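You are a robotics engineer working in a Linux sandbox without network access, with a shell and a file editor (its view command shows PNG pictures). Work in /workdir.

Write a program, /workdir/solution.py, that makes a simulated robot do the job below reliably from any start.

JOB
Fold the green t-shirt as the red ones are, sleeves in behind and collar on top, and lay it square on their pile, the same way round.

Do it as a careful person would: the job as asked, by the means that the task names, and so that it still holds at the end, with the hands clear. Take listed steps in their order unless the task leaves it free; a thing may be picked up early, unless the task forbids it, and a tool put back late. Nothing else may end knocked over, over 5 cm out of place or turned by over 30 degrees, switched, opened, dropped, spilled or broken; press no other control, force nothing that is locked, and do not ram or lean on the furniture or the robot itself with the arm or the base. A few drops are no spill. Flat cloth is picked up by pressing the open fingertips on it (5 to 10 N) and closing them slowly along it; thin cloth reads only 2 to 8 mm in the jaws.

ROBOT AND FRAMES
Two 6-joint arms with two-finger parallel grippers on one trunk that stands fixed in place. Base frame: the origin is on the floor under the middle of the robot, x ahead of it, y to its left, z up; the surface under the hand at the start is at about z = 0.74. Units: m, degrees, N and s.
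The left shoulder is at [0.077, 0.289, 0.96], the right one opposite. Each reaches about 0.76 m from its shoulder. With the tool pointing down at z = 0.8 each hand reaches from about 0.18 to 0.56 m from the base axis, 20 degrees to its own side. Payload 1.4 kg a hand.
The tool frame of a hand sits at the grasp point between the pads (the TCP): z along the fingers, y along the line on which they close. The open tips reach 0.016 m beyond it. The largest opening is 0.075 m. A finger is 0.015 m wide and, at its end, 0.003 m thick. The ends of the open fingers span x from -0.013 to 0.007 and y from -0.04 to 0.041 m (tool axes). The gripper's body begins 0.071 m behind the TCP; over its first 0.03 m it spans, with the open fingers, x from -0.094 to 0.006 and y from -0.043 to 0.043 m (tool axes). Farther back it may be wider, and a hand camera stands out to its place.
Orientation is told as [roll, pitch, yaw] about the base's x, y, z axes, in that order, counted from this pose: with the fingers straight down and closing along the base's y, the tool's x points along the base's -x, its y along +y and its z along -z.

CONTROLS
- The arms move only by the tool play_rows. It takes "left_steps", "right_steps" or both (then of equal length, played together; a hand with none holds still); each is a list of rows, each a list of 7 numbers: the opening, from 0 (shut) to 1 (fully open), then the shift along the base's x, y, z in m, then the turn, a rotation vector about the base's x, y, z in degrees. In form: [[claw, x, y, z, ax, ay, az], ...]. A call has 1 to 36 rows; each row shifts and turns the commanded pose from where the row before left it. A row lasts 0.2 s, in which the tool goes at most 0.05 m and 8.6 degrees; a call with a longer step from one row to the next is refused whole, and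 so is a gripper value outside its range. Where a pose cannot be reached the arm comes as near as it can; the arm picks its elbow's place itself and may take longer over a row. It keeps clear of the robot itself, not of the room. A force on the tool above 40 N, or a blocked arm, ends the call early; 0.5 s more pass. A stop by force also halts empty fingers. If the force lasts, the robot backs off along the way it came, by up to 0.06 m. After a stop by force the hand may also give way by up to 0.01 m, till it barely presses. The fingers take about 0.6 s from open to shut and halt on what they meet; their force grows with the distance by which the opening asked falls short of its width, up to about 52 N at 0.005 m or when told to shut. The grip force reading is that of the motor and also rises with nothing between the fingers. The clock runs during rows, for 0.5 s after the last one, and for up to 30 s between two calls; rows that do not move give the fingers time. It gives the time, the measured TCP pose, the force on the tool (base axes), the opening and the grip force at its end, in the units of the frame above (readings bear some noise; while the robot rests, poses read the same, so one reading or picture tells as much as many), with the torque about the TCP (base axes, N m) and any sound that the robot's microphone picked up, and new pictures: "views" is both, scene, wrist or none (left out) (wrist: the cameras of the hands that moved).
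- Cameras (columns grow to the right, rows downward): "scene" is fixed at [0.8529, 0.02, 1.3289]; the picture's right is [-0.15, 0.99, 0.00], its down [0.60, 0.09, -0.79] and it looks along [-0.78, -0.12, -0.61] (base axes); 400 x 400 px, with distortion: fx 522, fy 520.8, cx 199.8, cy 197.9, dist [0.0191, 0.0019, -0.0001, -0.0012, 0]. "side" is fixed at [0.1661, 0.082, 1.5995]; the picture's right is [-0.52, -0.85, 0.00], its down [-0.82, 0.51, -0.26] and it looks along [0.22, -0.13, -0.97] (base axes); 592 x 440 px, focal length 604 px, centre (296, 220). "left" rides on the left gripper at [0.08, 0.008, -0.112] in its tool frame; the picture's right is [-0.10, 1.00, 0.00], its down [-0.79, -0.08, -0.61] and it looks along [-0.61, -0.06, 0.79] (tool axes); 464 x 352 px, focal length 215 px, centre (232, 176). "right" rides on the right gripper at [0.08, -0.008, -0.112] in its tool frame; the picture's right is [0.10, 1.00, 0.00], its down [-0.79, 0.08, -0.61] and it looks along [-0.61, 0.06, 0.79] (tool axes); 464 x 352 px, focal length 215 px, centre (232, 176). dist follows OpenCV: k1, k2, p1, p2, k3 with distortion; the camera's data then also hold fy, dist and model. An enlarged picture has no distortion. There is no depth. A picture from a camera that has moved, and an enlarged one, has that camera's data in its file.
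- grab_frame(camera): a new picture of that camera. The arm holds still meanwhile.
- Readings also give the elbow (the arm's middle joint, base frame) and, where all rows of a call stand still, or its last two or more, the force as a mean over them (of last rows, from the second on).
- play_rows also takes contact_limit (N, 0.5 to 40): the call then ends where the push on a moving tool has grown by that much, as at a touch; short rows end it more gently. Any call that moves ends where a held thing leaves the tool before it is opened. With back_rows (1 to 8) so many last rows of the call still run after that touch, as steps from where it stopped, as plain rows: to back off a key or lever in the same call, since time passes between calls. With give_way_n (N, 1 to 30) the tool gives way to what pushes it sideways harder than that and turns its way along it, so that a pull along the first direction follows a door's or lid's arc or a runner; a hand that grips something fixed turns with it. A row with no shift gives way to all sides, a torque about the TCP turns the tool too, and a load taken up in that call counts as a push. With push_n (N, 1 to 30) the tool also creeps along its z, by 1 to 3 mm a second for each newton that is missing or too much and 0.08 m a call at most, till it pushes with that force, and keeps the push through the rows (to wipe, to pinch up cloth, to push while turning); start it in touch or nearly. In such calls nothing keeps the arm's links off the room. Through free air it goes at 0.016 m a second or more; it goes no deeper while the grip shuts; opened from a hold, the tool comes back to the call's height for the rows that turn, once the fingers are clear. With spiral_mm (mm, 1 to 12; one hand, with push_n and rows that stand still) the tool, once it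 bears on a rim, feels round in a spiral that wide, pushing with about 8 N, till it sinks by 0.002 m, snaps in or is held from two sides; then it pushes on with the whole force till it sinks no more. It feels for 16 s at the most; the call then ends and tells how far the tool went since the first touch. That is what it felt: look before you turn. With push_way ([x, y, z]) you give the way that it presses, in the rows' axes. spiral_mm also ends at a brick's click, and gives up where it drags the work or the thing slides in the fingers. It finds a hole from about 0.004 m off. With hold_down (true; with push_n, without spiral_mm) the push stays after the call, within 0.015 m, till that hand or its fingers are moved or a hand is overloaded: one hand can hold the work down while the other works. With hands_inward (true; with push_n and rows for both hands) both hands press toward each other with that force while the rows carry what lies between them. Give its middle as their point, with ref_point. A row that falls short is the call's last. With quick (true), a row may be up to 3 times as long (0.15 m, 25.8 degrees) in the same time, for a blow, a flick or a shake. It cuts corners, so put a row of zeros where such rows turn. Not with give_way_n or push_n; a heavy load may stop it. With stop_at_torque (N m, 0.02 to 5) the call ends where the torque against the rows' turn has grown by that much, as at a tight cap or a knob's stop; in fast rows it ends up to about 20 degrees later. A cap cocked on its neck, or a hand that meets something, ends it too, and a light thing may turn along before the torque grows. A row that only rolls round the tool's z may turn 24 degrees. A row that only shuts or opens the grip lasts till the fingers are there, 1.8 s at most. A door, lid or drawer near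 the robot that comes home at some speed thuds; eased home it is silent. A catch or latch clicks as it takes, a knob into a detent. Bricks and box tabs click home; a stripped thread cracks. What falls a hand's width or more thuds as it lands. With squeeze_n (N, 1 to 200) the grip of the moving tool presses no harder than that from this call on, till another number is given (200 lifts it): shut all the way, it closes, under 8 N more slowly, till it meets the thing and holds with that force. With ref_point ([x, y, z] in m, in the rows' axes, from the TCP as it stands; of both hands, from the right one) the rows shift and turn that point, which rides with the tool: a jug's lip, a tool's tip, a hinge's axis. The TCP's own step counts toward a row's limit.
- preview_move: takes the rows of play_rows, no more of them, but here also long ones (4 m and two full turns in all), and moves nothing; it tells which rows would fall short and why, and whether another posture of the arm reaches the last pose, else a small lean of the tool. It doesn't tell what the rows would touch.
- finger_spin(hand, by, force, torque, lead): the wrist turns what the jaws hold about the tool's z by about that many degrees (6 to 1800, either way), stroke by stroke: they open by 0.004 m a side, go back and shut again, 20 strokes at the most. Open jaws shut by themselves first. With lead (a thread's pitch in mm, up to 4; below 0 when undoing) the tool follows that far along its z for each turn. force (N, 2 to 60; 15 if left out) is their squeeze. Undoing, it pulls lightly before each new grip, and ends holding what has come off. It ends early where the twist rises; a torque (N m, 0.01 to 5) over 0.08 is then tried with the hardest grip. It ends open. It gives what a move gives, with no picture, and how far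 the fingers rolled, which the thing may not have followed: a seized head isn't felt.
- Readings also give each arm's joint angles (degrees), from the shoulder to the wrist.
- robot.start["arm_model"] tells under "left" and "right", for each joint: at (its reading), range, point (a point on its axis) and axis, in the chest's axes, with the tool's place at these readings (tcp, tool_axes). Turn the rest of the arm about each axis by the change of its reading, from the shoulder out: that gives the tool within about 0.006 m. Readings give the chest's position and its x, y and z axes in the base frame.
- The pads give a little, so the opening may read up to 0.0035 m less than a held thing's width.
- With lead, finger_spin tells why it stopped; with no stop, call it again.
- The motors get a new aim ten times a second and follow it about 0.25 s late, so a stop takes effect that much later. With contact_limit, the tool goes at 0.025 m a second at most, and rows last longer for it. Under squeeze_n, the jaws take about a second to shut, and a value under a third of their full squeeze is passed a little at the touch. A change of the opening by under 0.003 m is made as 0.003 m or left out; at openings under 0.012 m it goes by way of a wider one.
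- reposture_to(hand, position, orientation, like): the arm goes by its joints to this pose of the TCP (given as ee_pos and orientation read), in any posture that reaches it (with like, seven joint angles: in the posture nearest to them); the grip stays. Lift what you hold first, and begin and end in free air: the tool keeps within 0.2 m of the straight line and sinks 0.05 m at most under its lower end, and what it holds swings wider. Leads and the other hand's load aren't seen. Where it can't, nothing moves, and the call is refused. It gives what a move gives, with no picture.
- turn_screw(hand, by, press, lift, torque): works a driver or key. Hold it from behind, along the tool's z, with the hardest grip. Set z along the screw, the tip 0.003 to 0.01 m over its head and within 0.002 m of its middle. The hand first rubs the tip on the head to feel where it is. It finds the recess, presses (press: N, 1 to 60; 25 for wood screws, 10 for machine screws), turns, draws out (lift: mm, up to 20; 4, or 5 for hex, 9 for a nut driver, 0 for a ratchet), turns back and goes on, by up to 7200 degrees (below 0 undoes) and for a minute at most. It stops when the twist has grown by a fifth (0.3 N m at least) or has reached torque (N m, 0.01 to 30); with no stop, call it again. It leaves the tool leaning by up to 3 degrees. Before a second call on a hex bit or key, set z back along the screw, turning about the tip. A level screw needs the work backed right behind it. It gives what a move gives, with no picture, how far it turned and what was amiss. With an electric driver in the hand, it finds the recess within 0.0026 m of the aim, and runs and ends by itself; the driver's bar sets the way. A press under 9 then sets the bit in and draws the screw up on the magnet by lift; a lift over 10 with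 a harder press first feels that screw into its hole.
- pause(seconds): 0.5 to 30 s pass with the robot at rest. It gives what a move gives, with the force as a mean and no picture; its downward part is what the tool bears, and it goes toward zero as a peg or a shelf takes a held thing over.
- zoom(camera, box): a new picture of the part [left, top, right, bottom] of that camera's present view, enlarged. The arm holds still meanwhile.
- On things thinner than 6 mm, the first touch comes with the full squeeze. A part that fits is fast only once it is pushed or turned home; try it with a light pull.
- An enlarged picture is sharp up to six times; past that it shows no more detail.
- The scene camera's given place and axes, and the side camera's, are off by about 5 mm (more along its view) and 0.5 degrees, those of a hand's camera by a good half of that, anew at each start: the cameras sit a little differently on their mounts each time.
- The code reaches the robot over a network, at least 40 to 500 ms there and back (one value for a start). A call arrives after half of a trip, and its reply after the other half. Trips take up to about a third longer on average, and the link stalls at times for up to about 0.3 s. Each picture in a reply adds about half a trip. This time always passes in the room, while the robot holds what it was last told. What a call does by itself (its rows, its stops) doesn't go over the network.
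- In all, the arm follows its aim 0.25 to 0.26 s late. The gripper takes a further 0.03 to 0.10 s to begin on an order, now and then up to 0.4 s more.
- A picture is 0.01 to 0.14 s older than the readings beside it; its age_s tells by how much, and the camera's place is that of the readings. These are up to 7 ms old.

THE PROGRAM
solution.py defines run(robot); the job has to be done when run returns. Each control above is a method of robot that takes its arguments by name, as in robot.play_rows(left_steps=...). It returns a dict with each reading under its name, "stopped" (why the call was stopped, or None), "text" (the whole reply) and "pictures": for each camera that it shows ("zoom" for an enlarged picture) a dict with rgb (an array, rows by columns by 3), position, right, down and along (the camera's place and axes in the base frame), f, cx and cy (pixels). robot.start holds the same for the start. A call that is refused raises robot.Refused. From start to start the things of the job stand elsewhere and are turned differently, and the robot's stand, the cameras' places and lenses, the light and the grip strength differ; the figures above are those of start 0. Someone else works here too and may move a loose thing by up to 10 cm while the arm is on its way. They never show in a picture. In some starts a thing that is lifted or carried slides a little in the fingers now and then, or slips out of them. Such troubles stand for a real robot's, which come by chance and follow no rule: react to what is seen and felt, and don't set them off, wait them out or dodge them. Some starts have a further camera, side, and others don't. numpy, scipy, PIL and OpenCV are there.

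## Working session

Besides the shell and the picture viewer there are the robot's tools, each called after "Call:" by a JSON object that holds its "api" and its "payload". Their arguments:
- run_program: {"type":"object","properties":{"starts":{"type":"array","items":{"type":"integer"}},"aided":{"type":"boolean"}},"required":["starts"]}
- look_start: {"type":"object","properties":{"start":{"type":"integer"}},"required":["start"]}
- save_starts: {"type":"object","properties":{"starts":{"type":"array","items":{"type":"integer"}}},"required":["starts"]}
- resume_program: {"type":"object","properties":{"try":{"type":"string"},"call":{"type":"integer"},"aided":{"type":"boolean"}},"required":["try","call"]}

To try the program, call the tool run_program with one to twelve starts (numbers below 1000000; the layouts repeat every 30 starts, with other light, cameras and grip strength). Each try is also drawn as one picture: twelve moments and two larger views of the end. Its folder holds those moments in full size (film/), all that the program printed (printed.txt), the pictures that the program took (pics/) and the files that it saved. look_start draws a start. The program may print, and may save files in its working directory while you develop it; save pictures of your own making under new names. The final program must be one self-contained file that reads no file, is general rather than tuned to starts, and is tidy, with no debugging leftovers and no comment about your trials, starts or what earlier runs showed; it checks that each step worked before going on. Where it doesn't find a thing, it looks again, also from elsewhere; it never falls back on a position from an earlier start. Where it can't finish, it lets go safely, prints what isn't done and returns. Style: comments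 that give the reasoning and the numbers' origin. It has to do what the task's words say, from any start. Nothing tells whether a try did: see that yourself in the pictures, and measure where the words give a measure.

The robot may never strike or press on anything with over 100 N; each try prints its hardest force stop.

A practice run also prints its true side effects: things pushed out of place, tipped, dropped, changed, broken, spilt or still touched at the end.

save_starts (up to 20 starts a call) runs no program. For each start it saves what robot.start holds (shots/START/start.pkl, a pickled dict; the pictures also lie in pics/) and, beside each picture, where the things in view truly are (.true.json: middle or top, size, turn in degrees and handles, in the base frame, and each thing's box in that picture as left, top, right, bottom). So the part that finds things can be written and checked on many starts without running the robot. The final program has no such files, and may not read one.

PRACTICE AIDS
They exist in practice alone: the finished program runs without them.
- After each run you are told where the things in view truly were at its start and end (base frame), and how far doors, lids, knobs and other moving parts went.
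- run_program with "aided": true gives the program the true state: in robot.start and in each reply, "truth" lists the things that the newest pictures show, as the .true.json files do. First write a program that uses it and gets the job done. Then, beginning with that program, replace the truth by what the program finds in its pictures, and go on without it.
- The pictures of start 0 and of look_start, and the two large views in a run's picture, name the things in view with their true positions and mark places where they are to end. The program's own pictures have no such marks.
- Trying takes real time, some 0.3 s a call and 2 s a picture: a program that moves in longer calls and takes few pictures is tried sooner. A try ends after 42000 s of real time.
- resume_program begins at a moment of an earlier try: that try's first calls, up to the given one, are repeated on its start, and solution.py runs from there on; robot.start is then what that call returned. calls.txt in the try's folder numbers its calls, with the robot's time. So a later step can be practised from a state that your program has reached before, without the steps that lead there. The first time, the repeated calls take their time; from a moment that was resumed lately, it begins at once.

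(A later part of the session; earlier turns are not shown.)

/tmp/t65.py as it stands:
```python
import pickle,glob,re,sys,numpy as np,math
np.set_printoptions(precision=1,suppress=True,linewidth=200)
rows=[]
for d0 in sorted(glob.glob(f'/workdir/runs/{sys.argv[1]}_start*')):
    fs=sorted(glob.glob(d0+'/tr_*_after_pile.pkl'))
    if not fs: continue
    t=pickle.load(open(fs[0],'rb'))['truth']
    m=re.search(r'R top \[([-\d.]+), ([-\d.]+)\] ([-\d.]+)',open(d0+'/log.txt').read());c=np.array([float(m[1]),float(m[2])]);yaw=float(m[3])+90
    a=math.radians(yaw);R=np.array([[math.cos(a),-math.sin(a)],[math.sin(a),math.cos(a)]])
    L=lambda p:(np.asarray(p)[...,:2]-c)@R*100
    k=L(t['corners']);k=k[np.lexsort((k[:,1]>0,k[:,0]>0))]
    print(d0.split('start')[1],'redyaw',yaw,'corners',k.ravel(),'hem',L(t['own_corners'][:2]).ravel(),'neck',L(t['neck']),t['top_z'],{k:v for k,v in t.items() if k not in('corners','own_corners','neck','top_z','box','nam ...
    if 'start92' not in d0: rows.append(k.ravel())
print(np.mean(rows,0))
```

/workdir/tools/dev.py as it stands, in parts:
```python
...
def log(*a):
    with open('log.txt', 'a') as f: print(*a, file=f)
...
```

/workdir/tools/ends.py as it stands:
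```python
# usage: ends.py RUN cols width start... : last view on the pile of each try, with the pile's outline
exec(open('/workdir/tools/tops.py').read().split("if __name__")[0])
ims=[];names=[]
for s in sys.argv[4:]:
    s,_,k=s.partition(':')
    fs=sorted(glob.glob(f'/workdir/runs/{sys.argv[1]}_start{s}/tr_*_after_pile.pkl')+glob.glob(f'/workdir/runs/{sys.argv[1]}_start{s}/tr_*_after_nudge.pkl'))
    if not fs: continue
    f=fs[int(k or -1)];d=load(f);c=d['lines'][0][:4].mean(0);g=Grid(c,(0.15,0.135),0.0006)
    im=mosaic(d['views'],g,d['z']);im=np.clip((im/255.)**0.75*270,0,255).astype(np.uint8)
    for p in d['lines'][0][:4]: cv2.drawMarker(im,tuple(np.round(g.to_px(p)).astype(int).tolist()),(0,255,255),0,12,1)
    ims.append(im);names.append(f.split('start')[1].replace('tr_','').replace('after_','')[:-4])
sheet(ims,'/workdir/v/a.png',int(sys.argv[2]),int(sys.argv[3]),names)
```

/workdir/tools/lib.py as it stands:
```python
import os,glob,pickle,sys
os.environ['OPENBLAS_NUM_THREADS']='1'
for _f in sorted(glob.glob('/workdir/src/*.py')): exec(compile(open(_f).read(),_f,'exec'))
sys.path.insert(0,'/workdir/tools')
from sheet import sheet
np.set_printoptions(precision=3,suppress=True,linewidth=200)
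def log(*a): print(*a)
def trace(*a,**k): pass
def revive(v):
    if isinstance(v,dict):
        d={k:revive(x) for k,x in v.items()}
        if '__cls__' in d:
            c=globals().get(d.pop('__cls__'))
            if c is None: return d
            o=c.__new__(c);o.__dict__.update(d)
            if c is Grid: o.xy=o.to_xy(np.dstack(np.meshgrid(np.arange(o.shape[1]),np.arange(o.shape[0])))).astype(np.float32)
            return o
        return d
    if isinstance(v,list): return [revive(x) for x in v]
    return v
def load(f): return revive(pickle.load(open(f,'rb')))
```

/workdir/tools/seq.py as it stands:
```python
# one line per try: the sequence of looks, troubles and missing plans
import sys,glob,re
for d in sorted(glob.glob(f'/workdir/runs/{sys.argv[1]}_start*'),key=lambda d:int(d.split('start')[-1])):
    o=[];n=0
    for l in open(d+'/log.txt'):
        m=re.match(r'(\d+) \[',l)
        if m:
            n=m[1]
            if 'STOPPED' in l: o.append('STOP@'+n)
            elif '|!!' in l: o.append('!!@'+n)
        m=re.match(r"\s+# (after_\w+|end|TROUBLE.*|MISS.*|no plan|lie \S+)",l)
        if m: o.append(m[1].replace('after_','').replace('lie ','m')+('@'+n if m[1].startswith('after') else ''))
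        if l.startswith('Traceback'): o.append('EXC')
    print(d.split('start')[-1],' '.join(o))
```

Call:
{"api": "run_program", "payload": {"starts": [122,123,124,125,128,129,132,135,137,138,141,149], "aided": true}}

```text
start 122: the program ran to its end; ended at 230 s after 247 calls; force stops 0; side effects: none; picture: runs/026_start122/film.png
truly, at the start (base frame, m): green t-shirt middle [0.47, -0.303, 0.767], its own corners (two of the hem, then the upper outer ends) [[0.451, -0.218, 0.742], [0.456, -0.26, 0.742], [0.525, -0.347, 0.741], [0.413, -0.246, 0.751]], the middle of its top edge [0.454, -0.211, 0.743], 24% lying open
truly, at the end (base frame, m): green t-shirt middle [0.485, -0.739, 0.793], its own corners (two of the hem, then the upper outer ends) [[0.608, -0.709, 0.802], [0.615, -0.79, 0.794], [0.426, -0.694, 0.792], [0.497, -0.791, 0.797]], the middle of its top edge [0.571, -0.737, 0.787], 30% lying open; folded red t-shirt middle [0.51, -0.731, 0.771], turned -89.0 degrees; folded red t-shirt middle [0.52, -0.727, 0.75], turned -91.0 degrees

start 123: the program ran to its end; ended at 232 s after 216 calls; force stops 0; side effects: none; picture: runs/026_start123/film.png
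truly, at the start (base frame, m): green t-shirt middle [0.383, -0.029, 0.767], its own corners (two of the hem, then the upper outer ends) [[0.382, 0.058, 0.742], [0.378, 0.016, 0.742], [0.428, -0.084, 0.741], [0.339, 0.038, 0.751]], the middle of its top edge [0.387, 0.064, 0.743], 24% lying open; folded red t-shirt middle [0.41, -0.431, 0.771], turned -89.0 degrees; folded red t-shirt middle [0.42, -0.427, 0.75], turned -91.0 degrees
truly, at the end (base frame, m): green t-shirt middle [0.389, -0.427, 0.793], its own corners (two of the hem, then the upper outer ends) [[0.514, -0.397, 0.789], [0.51, -0.491, 0.79], [0.348, -0.399, 0.786], [0.392, -0.473, 0.799]], the middle of its top edge [0.481, -0.441, 0.788], 30% lying open; folded red t-shirt middle [0.41, -0.431, 0.771], turned -89.0 degrees

start 124: the program ran to its end; ended at 233 s after 229 calls; force stops 0; side effects: none; picture: runs/026_start124/film.png
truly, at the start (base frame, m): green t-shirt middle [0.371, -0.178, 0.767], its own corners (two of the hem, then the upper outer ends) [[0.358, -0.092, 0.742], [0.36, -0.134, 0.742], [0.424, -0.226, 0.741], [0.318, -0.118, 0.751]], the middle of its top edge [0.362, -0.085, 0.743], 24% lying open; folded red t-shirt middle [0.36, -0.681, 0.771], turned -89.0 degrees; folded red t-shirt middle [0.37, -0.677, 0.75], turned -91.0 degrees
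truly, at the end (base frame, m): green t-shirt middle [0.328, -0.694, 0.793], its own corners (two of the hem, then the upper outer ends) [[0.457, -0.675, 0.797], [0.445, -0.759, 0.803], [0.278, -0.693, 0.794], [0.33, -0.743, 0.802]], the middle of its top edge [0.412, -0.699, 0.789], 29% lying open; folded red t-shirt middle [0.36, -0.681, 0.771], turned -89.0 degrees; folded red t-shirt middle [0.37, -0.677, 0.75], turned -91.0 degrees

start 125: the program ran to its end; ended at 562 s after 376 calls; force stops 0; side effects: none; picture: runs/026_start125/film.png
truly, at the start (base frame, m): green t-shirt middle [0.418, -0.192, 0.767], its own corners (two of the hem, then the upper outer ends) [[0.427, -0.106, 0.742], [0.419, -0.147, 0.742], [0.457, -0.252, 0.741], [0.382, -0.121, 0.751]], the middle of its top edge [0.433, -0.1, 0.743], 24% lying open; folded red t-shirt middle [0.36, -0.581, 0.771], turned -89.0 degrees; folded red t-shirt middle [0.37, -0.577, 0.75], turned -91.0 degrees
truly, at the end (base frame, m): green t-shirt middle [0.338, -0.589, 0.792], its own corners (two of the hem, then the upper outer ends) [[0.472, -0.565, 0.788], [0.461, -0.672, 0.793], [0.294, -0.566, 0.789], [0.336, -0.647, 0.795]], the middle of its top edge [0.42, -0.589, 0.788], 32% lying open; folded red t-shirt middle [0.36, -0.581, 0.771], turned -89.0 degrees; folded red t-shirt middle [0.37, -0.577, 0.75], turned -91.0 degrees

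start 128: the program ran to its end; ended at 249 s after 220 calls; force stops 0; side effects: none; picture: runs/026_start128/film.png
truly, at the start (base frame, m): green t-shirt middle [0.362, -0.208, 0.767], its own corners (two of the hem, then the upper outer ends) [[0.366, -0.121, 0.742], [0.36, -0.162, 0.742], [0.405, -0.265, 0.741], [0.322, -0.138, 0.751]], the middle of its top edge [0.371, -0.114, 0.743], 24% lying open
truly, at the end (base frame, m): green t-shirt middle [0.392, -0.68, 0.793], its own corners (two of the hem, then the upper outer ends) [[0.519, -0.637, 0.794], [0.506, -0.716, 0.801], [0.362, -0.654, 0.786], [0.399, -0.717, 0.794]], the middle of its top edge [0.48, -0.694, 0.79], 29% lying open; folded red t-shirt middle [0.41, -0.681, 0.771], turned -89.0 degrees; folded red t-shirt middle [0.42, -0.677, 0.75], turned -91.0 degrees

start 129: the program ran to its end; ended at 262 s after 225 calls; force stops 0; side effects: none; picture: runs/026_start129/film.png
truly, at the start (base frame, m): green t-shirt middle [0.344, -0.028, 0.767], its own corners (two of the hem, then the upper outer ends) [[0.376, 0.053, 0.742], [0.357, 0.016, 0.742], [0.365, -0.096, 0.741], [0.329, 0.051, 0.751]], the middle of its top edge [0.384, 0.057, 0.743], 24% lying open; folded red t-shirt middle [0.36, -0.481, 0.771], turned -89.0 degrees; folded red t-shirt middle [0.37, -0.477, 0.75], turned -91.0 degrees
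truly, at the end (base frame, m): green t-shirt middle [0.346, -0.478, 0.793], its own corners (two of the hem, then the upper outer ends) [[0.472, -0.432, 0.809], [0.47, -0.542, 0.794], [0.296, -0.444, 0.792], [0.345, -0.532, 0.799]], the middle of its top edge [0.436, -0.489, 0.787], 30% lying open

start 132: the program ran to its end; ended at 591 s after 454 calls; force stops 0; side effects: none; picture: runs/026_start132/film.png
truly, at the start (base frame, m): green t-shirt middle [0.387, 0.017, 0.767], its own corners (two of the hem, then the upper outer ends) [[0.424, 0.096, 0.742], [0.403, 0.06, 0.742], [0.405, -0.052, 0.741], [0.376, 0.097, 0.751]], the middle of its top edge [0.431, 0.1, 0.743], 24% lying open; folded red t-shirt middle [0.41, -0.431, 0.771], turned -89.0 degrees; folded red t-shirt middle [0.42, -0.427, 0.75], turned -91.0 degrees
truly, at the end (base frame, m): green t-shirt middle [0.422, -0.046, 0.753], its own corners (two of the hem, then the upper outer ends) [[0.42, -0.186, 0.746], [0.324, -0.255, 0.742], [0.416, 0.034, 0.76], [0.493, 0.093, 0.741]], the middle of its top edge [0.476, 0.078, 0.746], 43% lying open; folded red t-shirt middle [0.408, -0.421, 0.771], turned -82.0 degrees; folded red t-shirt middle [0.42, -0.413, 0.75], turned -86.0 degrees
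Not done: the green shirt isn't folded and on the pile. In the end, a hand doesn't get over the cloth.

start 135: the program ran to its end; ended at 275 s after 211 calls; force stops 0; side effects: none; picture: runs/026_start135/film.png
truly, at the start (base frame, m): green t-shirt middle [0.388, 0.025, 0.767], its own corners (two of the hem, then the upper outer ends) [[0.356, 0.106, 0.742], [0.368, 0.065, 0.742], [0.45, -0.011, 0.741], [0.323, 0.072, 0.751]], the middle of its top edge [0.359, 0.114, 0.743], 24% lying open; folded red t-shirt middle [0.41, -0.431, 0.771], turned -89.0 degrees; folded red t-shirt middle [0.42, -0.427, 0.75], turned -91.0 degrees
truly, at the end (base frame, m): green t-shirt middle [0.392, -0.438, 0.792], its own corners (two of the hem, then the upper outer ends) [[0.511, -0.403, 0.798], [0.508, -0.479, 0.792], [0.388, -0.392, 0.79], [0.393, -0.493, 0.795]], the middle of its top edge [0.482, -0.445, 0.787], 30% lying open; folded red t-shirt middle [0.41, -0.431, 0.771], turned -89.0 degrees

start 137: the program ran to its end; ended at 200 s after 216 calls; force stops 0; side effects: none; picture: runs/026_start137/film.png
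truly, at the start (base frame, m): green t-shirt middle [0.52, -0.099, 0.767], its own corners (two of the hem, then the upper outer ends) [[0.509, -0.013, 0.742], [0.511, -0.055, 0.742], [0.572, -0.149, 0.741], [0.469, -0.037, 0.751]], the middle of its top edge [0.514, -0.006, 0.743], 24% lying open; folded red t-shirt middle [0.46, -0.581, 0.771], turned -89.0 degrees; folded red t-shirt middle [0.47, -0.577, 0.75], turned -91.0 degrees
truly, at the end (base frame, m): green t-shirt middle [0.448, -0.593, 0.794], its own corners (two of the hem, then the upper outer ends) [[0.575, -0.565, 0.789], [0.575, -0.659, 0.794], [0.38, -0.603, 0.791], [0.456, -0.643, 0.806]], the middle of its top edge [0.536, -0.601, 0.787], 29% lying open; folded red t-shirt middle [0.46, -0.581, 0.771], turned -89.0 degrees; folded red t-shirt middle [0.47, -0.577, 0.75], turned -91.0 degrees

start 138: the program ran to its end; ended at 217 s after 217 calls; force stops 0; side effects: none; picture: runs/026_start138/film.png
truly, at the start (base frame, m): green t-shirt middle [0.327, -0.148, 0.767], its own corners (two of the hem, then the upper outer ends) [[0.351, -0.064, 0.742], [0.335, -0.103, 0.742], [0.355, -0.213, 0.741], [0.304, -0.071, 0.751]], the middle of its top edge [0.358, -0.059, 0.743], 24% lying open; folded red t-shirt middle [0.36, -0.581, 0.771], turned -89.0 degrees; folded red t-shirt middle [0.37, -0.577, 0.75], turned -91.0 degrees
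truly, at the end (base frame, m): green t-shirt middle [0.345, -0.587, 0.792], its own corners (two of the hem, then the upper outer ends) [[0.475, -0.565, 0.789], [0.467, -0.635, 0.795], [0.331, -0.543, 0.79], [0.348, -0.639, 0.795]], the middle of its top edge [0.434, -0.601, 0.787], 30% lying open; folded red t-shirt middle [0.36, -0.581, 0.771], turned -89.0 degrees; folded red t-shirt middle [0.37, -0.577, 0.75], turned -91.0 degrees

start 141: the program ran to its end; ended at 225 s after 224 calls; force stops 0; side effects: none; picture: runs/026_start141/film.png
truly, at the start (base frame, m): green t-shirt middle [0.409, -0.04, 0.767], its own corners (two of the hem, then the upper outer ends) [[0.399, 0.046, 0.742], [0.4, 0.004, 0.742], [0.46, -0.09, 0.741], [0.359, 0.022, 0.751]], the middle of its top edge [0.404, 0.053, 0.743], 24% lying open; folded red t-shirt middle [0.41, -0.431, 0.771], turned -89.0 degrees; folded red t-shirt middle [0.42, -0.427, 0.75], turned -91.0 degrees
truly, at the end (base frame, m): green t-shirt middle [0.4, -0.429, 0.792], its own corners (two of the hem, then the upper outer ends) [[0.531, -0.393, 0.787], [0.518, -0.49, 0.794], [0.38, -0.418, 0.786], [0.393, -0.488, 0.795]], the middle of its top edge [0.491, -0.443, 0.788], 29% lying open; folded red t-shirt middle [0.41, -0.431, 0.771], turned -89.0 degrees; folded red t-shirt middle [0.42, -0.427, 0.75], turned -91.0 degrees

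start 149: the program ran to its end; ended at 220 s after 226 calls; force stops 0; side effects: none; picture: runs/026_start149/film.png
truly, at the start (base frame, m): green t-shirt middle [0.409, 0.033, 0.767], its own corners (two of the hem, then the upper outer ends) [[0.423, 0.119, 0.742], [0.412, 0.079, 0.742], [0.444, -0.029, 0.741], [0.377, 0.107, 0.751]], the middle of its top edge [0.429, 0.125, 0.743], 24% lying open; folded red t-shirt middle [0.41, -0.431, 0.771], turned -89.0 degrees; folded red t-shirt middle [0.42, -0.427, 0.75], turned -91.0 degrees
truly, at the end (base frame, m): green t-shirt middle [0.394, -0.447, 0.792], its own corners (two of the hem, then the upper outer ends) [[0.521, -0.417, 0.787], [0.503, -0.518, 0.798], [0.392, -0.412, 0.789], [0.388, -0.51, 0.796]], the middle of its top edge [0.486, -0.458, 0.79], 28% lying open; folded red t-shirt middle [0.41, -0.431, 0.771], turned -89.0 degrees
```

```bash
cd /workdir; python3 tools/seq.py 026 2>&1 | cut -c1-900; python3 /tmp/t65.py 026 | cut -c1-170; for s in 122 123 124 125 128 129 132 135 137 138 141 149; do grep -E "# (lies|fault)" runs/026_start$s/log.txt | paste - - | sed "s/^ *# lies/$s/; s/[[:space:]]*# fault/ ->/" | cut -c1-170; done; python3 tools/ends.py 026 4 480 122 123 124 125 128 129 132 135 137 138 141 149
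```

```text
122 start@92 m0.29 spread@121 m0.67 hem@147 m0.75 side@163 m0.76 over@182 m0.88 strip@199 half@216 pile@234 nudge@247
123 start@88 m0.27 spread@115 m0.39 side@130 m1.08 side@146 m0.97 over@163 m0.89 strip@180 half@197 pile@216
124 start@88 m0.28 spread@115 m0.66 hem@131 m1.33 side@146 m1.29 over@162 m0.87 strip@179 no plan half@196 pile@217 nudge@229
125 start@88 m0.29 spread@115 m0.46 side@130 m0.78 side@146 m0.86 over@161 m0.77 strip@178 half@195 m0.37 spread@222 m0.63 no plan no plan spread@248 m0.87 hem@263 m1.01 no plan no plan hem@278 m1.12 side@293 m0.97 over@309 m0.8 strip@326 no plan half@343 pile@364 nudge@376
128 start@88 m0.28 spread@119 m0.67 hem@134 m1.12 side@149 m1.13 over@165 m0.82 strip@182 half@199 pile@220
129 start@88 m0.28 spread@114 m0.68 hem@129 m1.07 side@143 m1.22 over@161 m0.8 strip@178 no plan half@195 pile@213 nudge@225
132 start@89 m0.27 spread@121 m0.37 side@141 m0.84 side@161 m0.69 over@177 m0.69 strip@194 no plan no plan half@211 pile@225 nudge@234 nudge@243 m0.39 spread@271 m0.82 no plan no plan spread@301 m0.72 hem@323 m1.02 no plan no plan side@338 m1.22 side@361 m0.97 over@379 m0.74 strip@396 half@413 pile@430 m0.39 TROUBLE a hand doesn't get over the cloth !!@452
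135 start@88 m0.28 spread@115 m0.71 hem@130 m1.1 side@146 m1.22 over@162 m0.92 strip@179 half@196 pile@211
137 start@88 m0.28 spread@115 m0.69 hem@131 m1.24 side@146 m1.23 over@161 m0.8 strip@178 half@195 pile@216
138 start@88 m0.27 spread@115 m0.65 hem@131 m1.33 side@146 m1.13 over@162 m0.89 strip@179 half@196 pile@217
141 start@93 m0.28 spread@120 m0.65 hem@135 m1.04 side@150 m0.86 over@166 m0.89 strip@183 no plan no plan half@200 pile@215 nudge@224
149 start@88 m0.28 spread@114 m0.7 hem@129 m1.39 side@144 m1.2 over@159 m0.87 strip@176 no plan no plan no plan half@193 pile@214 nudge@226
122 redyaw 1.0 corners [-10.9  -9.4  -8.5   8.6  10.1 -11.9  13.    6. ] hem [11.5  0.1 10.9 -7.7] neck [ 7.5 -3.4] 0.815 {'centre': [0.499, -0.745, 0.793], 'lies_open': 
123 redyaw 1.0 corners [-11.1  -8.3 -10.7   9.9  11.4  -8.   10.8   9.8] hem [10.5  3.2  9.9 -6.2] neck [ 7.1 -1.1] 0.818 
124 redyaw 1.0 corners [-11.6  -9.2  -7.7   9.1   8.5 -12.1  12.8   5.3] hem [11.  -1.7  8.6 -8.9] neck [ 6.3 -4.2] 0.82 
125 redyaw 1.0 corners [-11.5  -9.5  -9.2   9.2  11.  -10.7  13.3   6.6] hem [11.7  0.5 10.  -9.6] neck [ 7.  -2.8] 0.814 
128 redyaw 1.0 corners [-10.8  -9.3 -11.    9.3  10.5  -8.1  10.7  10.3] hem [11.   4.2  9.5 -3.7] neck [ 7.  -1.4] 0.813 
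129 redyaw 1.0 corners [-12.3  -9.3  -9.7   9.8   8.4 -11.6  11.1   6.9] hem [10.   0.9  8.7 -8.9] neck [ 6.  -3.3] 0.814 
132 redyaw 1.0 corners [-12.   -8.9  -8.6  10.    8.  -12.1  11.1   6.2] hem [  9.8  -0.1   7.9 -12. ] neck [ 7.3 -3.3] 0.84 
135 redyaw 1.0 corners [-11.4  -9.8 -11.    8.6   9.6 -10.4  10.4   8.5] hem [10.1  2.6  9.7 -5. ] neck [ 7.2 -1.5] 0.815 
137 redyaw 1.0 corners [-10.  -10.4  -9.3   8.7  11.2 -10.5  11.6   8.2] hem [11.5  1.4 11.4 -8. ] neck [ 7.6 -2.1] 0.816 
138 redyaw 1.0 corners [-11.8  -9.2  -9.2   9.7  10.8  -9.9  12.    8.2] hem [11.5  1.4 10.6 -5.6] neck [ 7.4 -2.1] 0.814 
141 redyaw 1.0 corners [-11.2  -9.9 -10.8   8.5  10.7  -9.    9.9  10.4] hem [10.4  3.4 10.4 -5.5] neck [ 7.3 -0.8] 0.821 
149 redyaw 1.0 corners [-12.2  -9.7  -9.5   8.7   9.  -11.6  11.5   6.2] hem [11.  -1.   8.5 -9.7] neck [ 7.3 -3.7] 0.818 
[-11.4  -9.4  -9.6   9.2   9.9 -10.5  11.5   7.7]
122 [ 0.012 -0.02 ] -6.4 [0.209 0.182] askew 0.033 out 0.004 fill 1.02 chest [-0.051 -0.02 ] creases 0.3 -> isn't square on the pile
122 [-0.    -0.016] -1.4 [0.215 0.183] askew 0.019 out 0.003 fill 1.02 chest [-0.053 -0.017] creases 2.3 -> None
123 [0.003 0.002] 1.4 [0.215 0.189] askew 0.011 out 0.006 fill 1.02 chest [-0.064 -0.01 ] creases 0.1 -> None
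124 [ 0.009 -0.018] -9.4 [0.21  0.189] askew 0.033 out 0.004 fill 1.0 chest [-0.06  -0.013] creases 0.3 -> isn't square on the pile
124 [-0.006 -0.014] -1.6 [0.218 0.189] askew 0.018 out 0.004 fill 1.01 chest [-0.062 -0.011] creases 0.4 -> None
125 [ 0.01  -0.012] -5.0 [0.221 0.186] askew 0.02 out 0.005 fill 1.0 chest [-0.069 -0.011] creases 0.0 -> None
125 [ 0.003 -0.009] -2.4 [0.226 0.188] askew 0.011 out 0.002 fill 1.01 chest [-0.073 -0.009] creases 0.8 -> None
128 [0.005 0.002] 3.1 [0.214 0.192] askew 0.014 out 0.007 fill 1.01 chest [-0.057 -0.019] creases 0.2 -> None
129 [-0.001 -0.009] -6.3 [0.212 0.19 ] askew 0.024 out 0.004 fill 1.01 chest [-0.056 -0.014] creases 0.2 -> isn't square on the pile
129 [0.011 0.005] -0.3 [0.214 0.19 ] askew 0.015 out 0.005 fill 1.01 chest [-0.056 -0.012] creases 0.0 -> None
132 [-0.    -0.011] -8.3 [0.205 0.187] askew 0.031 out 0.014 fill 1.02 chest [-0.052  0.004] creases 1.2 -> isn't of the pile's size
132 [ 0.009 -0.002] -5.7 [0.203 0.196] askew 0.029 out 0.006 fill 1.01 chest [-0.05   0.009] creases 3.9 -> isn't of the pile's size
132 [ 0.003 -0.003] -3.2 [0.207 0.197] askew 0.018 out 0.004 fill 1.02 chest [-0.054  0.006] creases 5.2 -> has its collar out of place
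132 [0.004 0.001] -0.9 [0.218 0.199] askew 0.011 out 0.004 fill 1.01 chest [-0.062  0.013] creases 1.4 -> has its collar out of place
135 [ 0.001 -0.007] -0.9 [0.212 0.183] askew 0.013 out 0.003 fill 1.02 chest [-0.052 -0.018] creases 0.0 -> None
137 [ 0.011 -0.014] -1.7 [0.212 0.186] askew 0.018 out 0.004 fill 1.02 chest [-0.057 -0.015] creases 0.8 -> None
138 [ 0.008 -0.008] -1.7 [0.221 0.19 ] askew 0.01 out 0.007 fill 1.0 chest [-0.064 -0.014] creases 0.0 -> None
141 [ 0.    -0.002] 3.9 [0.211 0.191] askew 0.02 out 0.006 fill 1.02 chest [-0.053 -0.014] creases 1.5 -> None
141 [0.01 0.  ] -2.6 [0.212 0.191] askew 0.018 out 0.007 fill 1.01 chest [-0.053 -0.013] creases 0.6 -> None
149 [ 0.002 -0.018] -5.1 [0.211 0.185] askew 0.026 out 0.003 fill 1.01 chest [-0.049 -0.011] creases 0.3 -> isn't square on the pile
149 [ 0.002 -0.015] -2.5 [0.21  0.184] askew 0.019 out 0.005 fill 1.01 chest [-0.046 -0.01 ] creases 0.3 -> None
```

View /workdir/v/a.png

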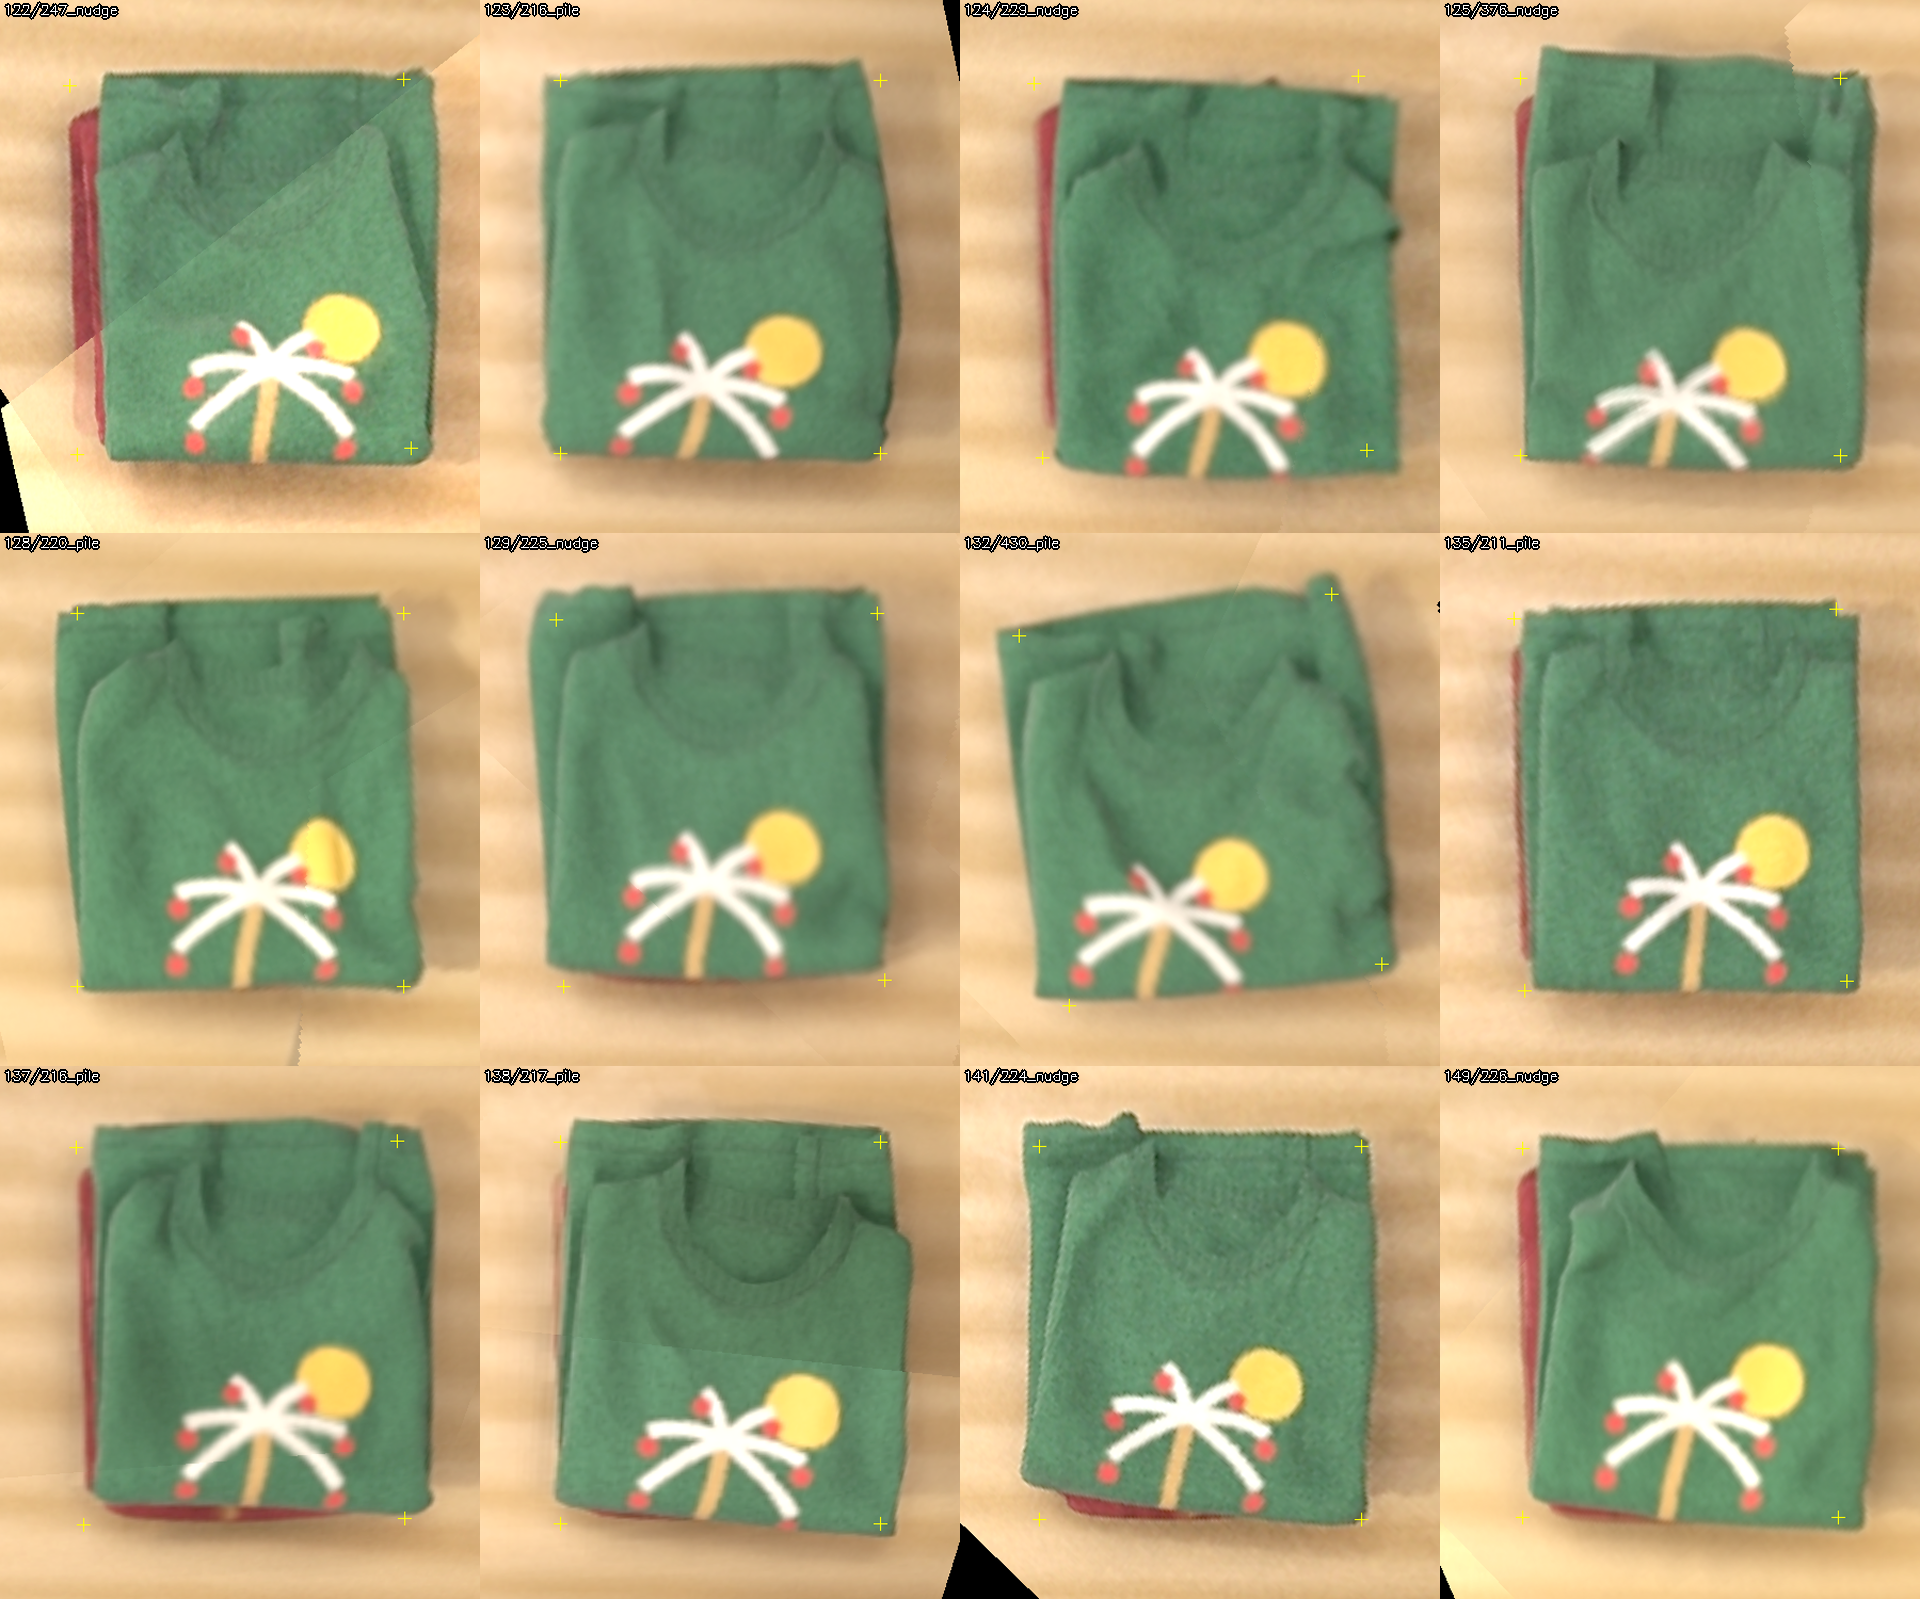

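```bash
cd /workdir; cat > /tmp/t66.py <<'E'
import pickle,glob,re,sys,numpy as np,math
np.set_printoptions(precision=1,suppress=True,linewidth=200)
for d0 in sorted(glob.glob('/workdir/runs/02[46]_start*')):
    L=open(d0+'/log.txt').read()
    for m in re.finditer(r'# after_half.*?\n   # box (.*?) out.*?\n(.*?)# (lies .*?|lie .*?)\n',L,re.S):
        seg=m[2]
        tow=re.search(r'# tow \[(.*?)\] (\S+) (\S+)',seg);p=re.search(r"# pinched .*?array\(\[(.*?)\]\), array\(\[(.*?)\]\), (\S+), (\S+), ([\d.]+)\)",seg)
        if not tow or not p: continue
        k=[int(x) for x in tow[1].split(',')].index(int(tow[2]))
        T=re.findall(r"'neck': \[(.*?)\], 'top_z': ([\d.]+)",seg)
        c=np.array(m[1].split(']')[0].strip('[ ').split(),float);n0=np.array(T[0][0].split(','),float)
        e=np.array(p[1].replace(',',' ').split(),float)[:2]-np.array(p[2].replace(',',' ').split(),float)
        print(d0[14:].replace('_start',' '),m[1][m[1].index(']')+1:],'neck',(n0[:2]-c)*100,'straight',(0.2,0.17,0.14,0.11,0.08,0.04)[k],'w',p[5],'yaw/tilt',p[3],p[4],'err',e*1000,'=>',m[3][5:32])
E
python3 /tmp/t66.py; sed -n '/^430 /,$p' runs/026_start132/log.txt | grep -v -E 'grab_frame|^   [TR]' | cut -c1-420
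```

```text
024 101  91.4 [0.2   0.187] neck [-1.1  8.7] straight 0.2 w 0.0071 yaw/tilt 1 0.0 err [4. 7.] => [0.003 0.004] 1.2 [0.21  0.
024 103  90.6 [0.21  0.188] neck [-1.   0.5] straight 0.2 w 0.0076 yaw/tilt 1 0.0 err [2. 6.] => [-0.001  0.002] -0.7 [0.213
024 104  91.6 [0.213 0.185] neck [0.4 0.7] straight 0.2 w 0.0067 yaw/tilt 2 0.0 err [3. 4.] => [0.001 0.003] 3.2 [0.223 0.
024 109  89.4 [0.208 0.182] neck [ 0.7 -0.6] straight 0.2 w 0.008 yaw/tilt -1 0.0 err [0. 4.] => [-0.003 -0.002] 0.4 [0.216 
024 112  92.1 [0.209 0.191] neck [0.8 1.3] straight 0.2 w 0.0078 yaw/tilt 2 3.0 err [4. 5.] => [-0.002  0.007] 1.4 [0.221 
024 113  92.4 [0.208 0.189] neck [ 2.6 -0.2] straight 0.2 w 0.0075 yaw/tilt 2 0.0 err [1. 5.] => [-0.007  0.011] 3.5 [0.213 
024 117  89.9 [0.216 0.187] neck [1.9 5.6] straight 0.2 w 0.0074 yaw/tilt 0 0.0 err [-2.  2.] => [-0.006  0.005] 1.3 [0.22  
024 117  91.8 [0.216 0.197] neck [1.1 0.4] straight 0.2 w 0.0073 yaw/tilt 2 0.0 err [1. 6.] => [-0.007  0.003] 0.8 [0.222 
024 90  92.1 [0.206 0.188] neck [ 1.6 -0.9] straight 0.17 w 0.0073 yaw/tilt 2 4.0 err [1. 7.] => [-0.011  0.012] 5.9 [0.212 
024 92  85.9 [0.219 0.193] neck [-2.   5.7] straight 0.14 w 0.0075 yaw/tilt -4 0.0 err [2. 5.] => .41 -178 0.057
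024 96  88.5 [0.201 0.186] neck [0.1 7.8] straight 0.2 w 0.0075 yaw/tilt -2 0.0 err [3. 6.] => [0.004 0.012] -1.0 [0.209 0
024 97  91.6 [0.209 0.184] neck [1.3 1.2] straight 0.2 w 0.0082 yaw/tilt 2 0.0 err [0. 4.] => [-0.001  0.015] 4.9 [0.216 
026 122  90.7 [0.212 0.179] neck [1.6 0.5] straight 0.08 w 0.0088 yaw/tilt 1 0.0 err [0. 2.] => [ 0.012 -0.02 ] -6.4 [0.209
026 123  92.0 [0.21  0.194] neck [0.5 0.3] straight 0.2 w 0.0078 yaw/tilt 2 6.0 err [2. 6.] => [0.003 0.002] 1.4 [0.215 0.
026 124  88.9 [0.205 0.186] neck [ 1.1 -0.5] straight 0.2 w 0.009 yaw/tilt -1 0.0 err [-1.  8.] => [ 0.009 -0.018] -9.4 [0.21 
026 125  -86.6 [0.416 0.179] neck [  1.  -21.2] straight 0.2 w 0.0027 yaw/tilt -87 36.0 err [6. 0.] => [ 0.01  -0.012] -5.0 [0.221
026 128  91.8 [0.213 0.188] neck [ 1.8 -1.6] straight 0.2 w 0.0074 yaw/tilt 2 0.0 err [4. 6.] => [0.005 0.002] 3.1 [0.214 0.
026 129  91.6 [0.2   0.189] neck [1.5 7.5] straight 0.2 w 0.0078 yaw/tilt 2 0.0 err [-1.  7.] => [-0.001 -0.009] -6.3 [0.212
026 132  88.8 [0.2   0.197] neck [ 1.6 -0.3] straight 0.14 w 0.0059 yaw/tilt -1 0.0 err [1. 6.] => [-0.    -0.011] -8.3 [0.205
026 132  92.2 [0.21  0.197] neck [ 0.1 -1.8] straight 0.2 w 0.0073 yaw/tilt 2 7.0 err [0. 6.] => [0.004 0.001] -0.9 [0.218 0
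026 135  92.9 [0.212 0.181] neck [ 0.7 -1.1] straight 0.17 w 0.0078 yaw/tilt 3 3.0 err [0. 4.] => [ 0.001 -0.007] -0.9 [0.212
026 137  90.6 [0.205 0.189] neck [1.8 3. ] straight 0.2 w 0.0074 yaw/tilt 1 0.0 err [-1.  3.] => [ 0.011 -0.014] -1.7 [0.212
026 138  92.9 [0.216 0.185] neck [0.6 1. ] straight 0.2 w 0.0081 yaw/tilt 3 0.0 err [-2.  4.] => [ 0.008 -0.008] -1.7 [0.221
026 141  93.1 [0.203 0.185] neck [-0.6 -1. ] straight 0.2 w 0.0073 yaw/tilt 3 6.0 err [-1.  5.] => [ 0.    -0.002] 3.9 [0.211 
026 149  93.1 [0.206 0.184] neck [0.8 1.3] straight 0.2 w 0.0086 yaw/tilt 3 6.0 err [1. 8.] => [ 0.002 -0.018] -5.1 [0.211
   # pile {'centre': array([ 0.404, -0.413]), 'yaw': 7.594635009765625, 'size': array([0.21 , 0.177])}
   # after_pile
   # box [ 0.406 -0.412] 6.6 [0.216 0.199] out 0.004 in 0.007 creases 4.1
   # lies [0.004 0.001] -0.9 [0.218 0.199] askew 0.011 out 0.004 fill 1.01 chest [-0.062  0.013] creases 1.4
   # fault has its collar out of place
   # lie 0.39 -84 0.044
431 [560.6|5133] play_rows r6:[ 0.505 -0.483  0.88 ] F[10.0, -4.3, 1.7] w0.0297
   # hover {'right': (array([-0., -0.]), np.float64(0.044795207122362624))} {'right': array([-0.003,  0.   , -0.001])}
434 [565.3|5172] play_rows r15:[ 0.499 -0.488  0.8  ] F[8.9, -4.0, 8.5] w0.0017
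   # pinched {'right': (array([ 0.502, -0.483,  0.784]), array([ 0.506, -0.477]), -31, 3.0, 0.0017)}
435 [569.5|5216] play_rows r17:[0.501 0.132 1.266] F[-9.1, -7.2, -7.2] w0.0017
436 [572.9|5246] play_rows r13:[ 0.296 -0.236  0.852] F[5.3, 2.0, -0.3] w0.0017
437 [575.1|5262] play_rows l7:[0.474 0.152 1.213] F[0.7, -0.2, 1.3] w0.0302
440 [577.6|5281] play_rows l4:[0.323 0.088 1.033] F[2.3, -0.3, 1.3] w0.0302
   # trail 2 0.0582
443 [580.4|5304] play_rows l5:[0.549 0.066 0.821] F[8.7, -6.1, 0.3] w0.0302
   # moving left 4.366565
   # moving left 3.962443
   # moving left 3.7681608
   # moving left 3.2136161
   # hover {'left': (array([0.018, 0.004]), np.float64(0.05550713628650383))} {'left': array([ 0.006, -0.004,  0.014])}
   # TROUBLE a hand doesn't get over the cloth
450 [584.4|5340] play_rows r3:[ 0.297 -0.235  0.847] F[1.4, -1.1, 1.5] w0.0017
451 [585.8|5354] play_rows l3:[0.555 0.064 0.835] F[7.8, -4.4, 0.6] w0.0451 r3:[ 0.295 -0.236  0.849] F[-1.3, 0.8, -0.4] w0.0451
452 [587.3|5358] play_rows l4:[0.56  0.06  0.885] F[-2.2, 1.5, 2.0] w0.0451 r4:[ 0.294 -0.236  0.897] F[-4.3, -2.0, -2.2] w0.0451 |!! left hand out of reach, approached as far as the arm can: row 3 (row 3: the arm can't take that pose from this posture; short by 0.019 m and 0.0 degrees)
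453 [588.6|5360] reposture_to
   # reset right [ 0.   0.2  0.2 -0.3 -0.3  0.1]
454 [590.5|5362] reposture_to
   # reset left [ 0.3  0.5  0.8 -1.6  0.5  0.3]
   # END isn't folded and on the pile
```

```bash
cd /workdir; python3 tools/tops.py v/a.png 5 380 'runs/026_start132/tr_1[2-9]*_after_*.pkl' 'runs/026_start132/tr_2[0-4]*_after_*.pkl' 'runs/026_start132/tr_3[3-9]*_after_*.pkl' 'runs/026_start132/tr_41*_after_*.pkl' 'runs/026_start125/tr_1[1-9]*_after_*.pkl'; grep -E "# (box|near fold|turn_over)" runs/026_start125/log.txt | head -8 | cut -c1-200;  grep -E "# (box|near fold|turn_over)" runs/026_start132/log.txt | cut -c1-200; grep -E "^   R" runs/026_start132/log.txt | tr '\n' ' ' | cut -c1-900
```

```text
   # turn_over? 0.0047 [0.95, 0.9] 0.358 {'left': array([0.532, 0.123]), 'right': array([ 0.415, -0.215])}
   # near fold -0.089 -0.084 rough 0.0009 print 0.0
   # box [ 0.363 -0.008] -88.0 [0.416 0.185] out 0.009 in 0.023 creases 3.8
   # turn_over? 0.0062 [0.96, 0.88] 0.336 {'left': array([0.525, 0.205]), 'right': array([ 0.567, -0.129])}
   # near fold -0.074 -0.081 rough 0.0007 print 0.0
   # box [0.355 0.   ] -86.6 [0.416 0.179] out 0.012 in 0.014 creases 1.9
   # box [0.348 0.101] 90.2 [0.214 0.187] out 0.004 in 0.01 creases 13.9
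   # box [ 0.366 -0.588] -5.0 [0.218 0.186] out 0.006 in 0.008 creases 2.7
   # turn_over? 0.0053 [0.95, 0.81] 0.322 {'left': array([0.52 , 0.168]), 'right': array([ 0.452, -0.147])}
   # near fold -0.071 -0.084 rough 0.0014 print 0.0
   # box [0.361 0.027] -87.8 [0.386 0.185] out 0.023 in 0.015 creases 1.7
   # box [0.358 0.114] 88.8 [0.2   0.197] out 0.01 in 0.009 creases 16.0
   # box [ 0.404 -0.434] -6.4 [0.204 0.187] out 0.014 in 0.009 creases 3.3
   # box [ 0.413 -0.426] -3.8 [0.2   0.196] out 0.006 in 0.008 creases 5.4
   # box [ 0.407 -0.427] -1.4 [0.206 0.197] out 0.004 in 0.009 creases 7.4
   # turn_over? 0.006 [0.97, 0.84] 0.344 {'left': array([0.542, 0.152]), 'right': array([ 0.441, -0.177])}
   # near fold -0.059 -0.086 rough 0.0008 print 0.0
   # box [0.363 0.036] -88.9 [0.416 0.19 ] out 0.013 in 0.019 creases 0.1
   # box [0.363 0.133] 92.2 [0.21  0.197] out 0.014 in 0.007 creases 15.4
   # box [ 0.406 -0.412] 6.6 [0.216 0.199] out 0.004 in 0.007 creases 4.1
   R top [0.41, -0.431] -89.0    R low [0.42, -0.427] -91.0    R top [0.408, -0.422] -83.0    R low [0.42, -0.414] -86.0    R top [0.408, -0.421] -82.0    R low [0.42, -0.413] -86.0 
```

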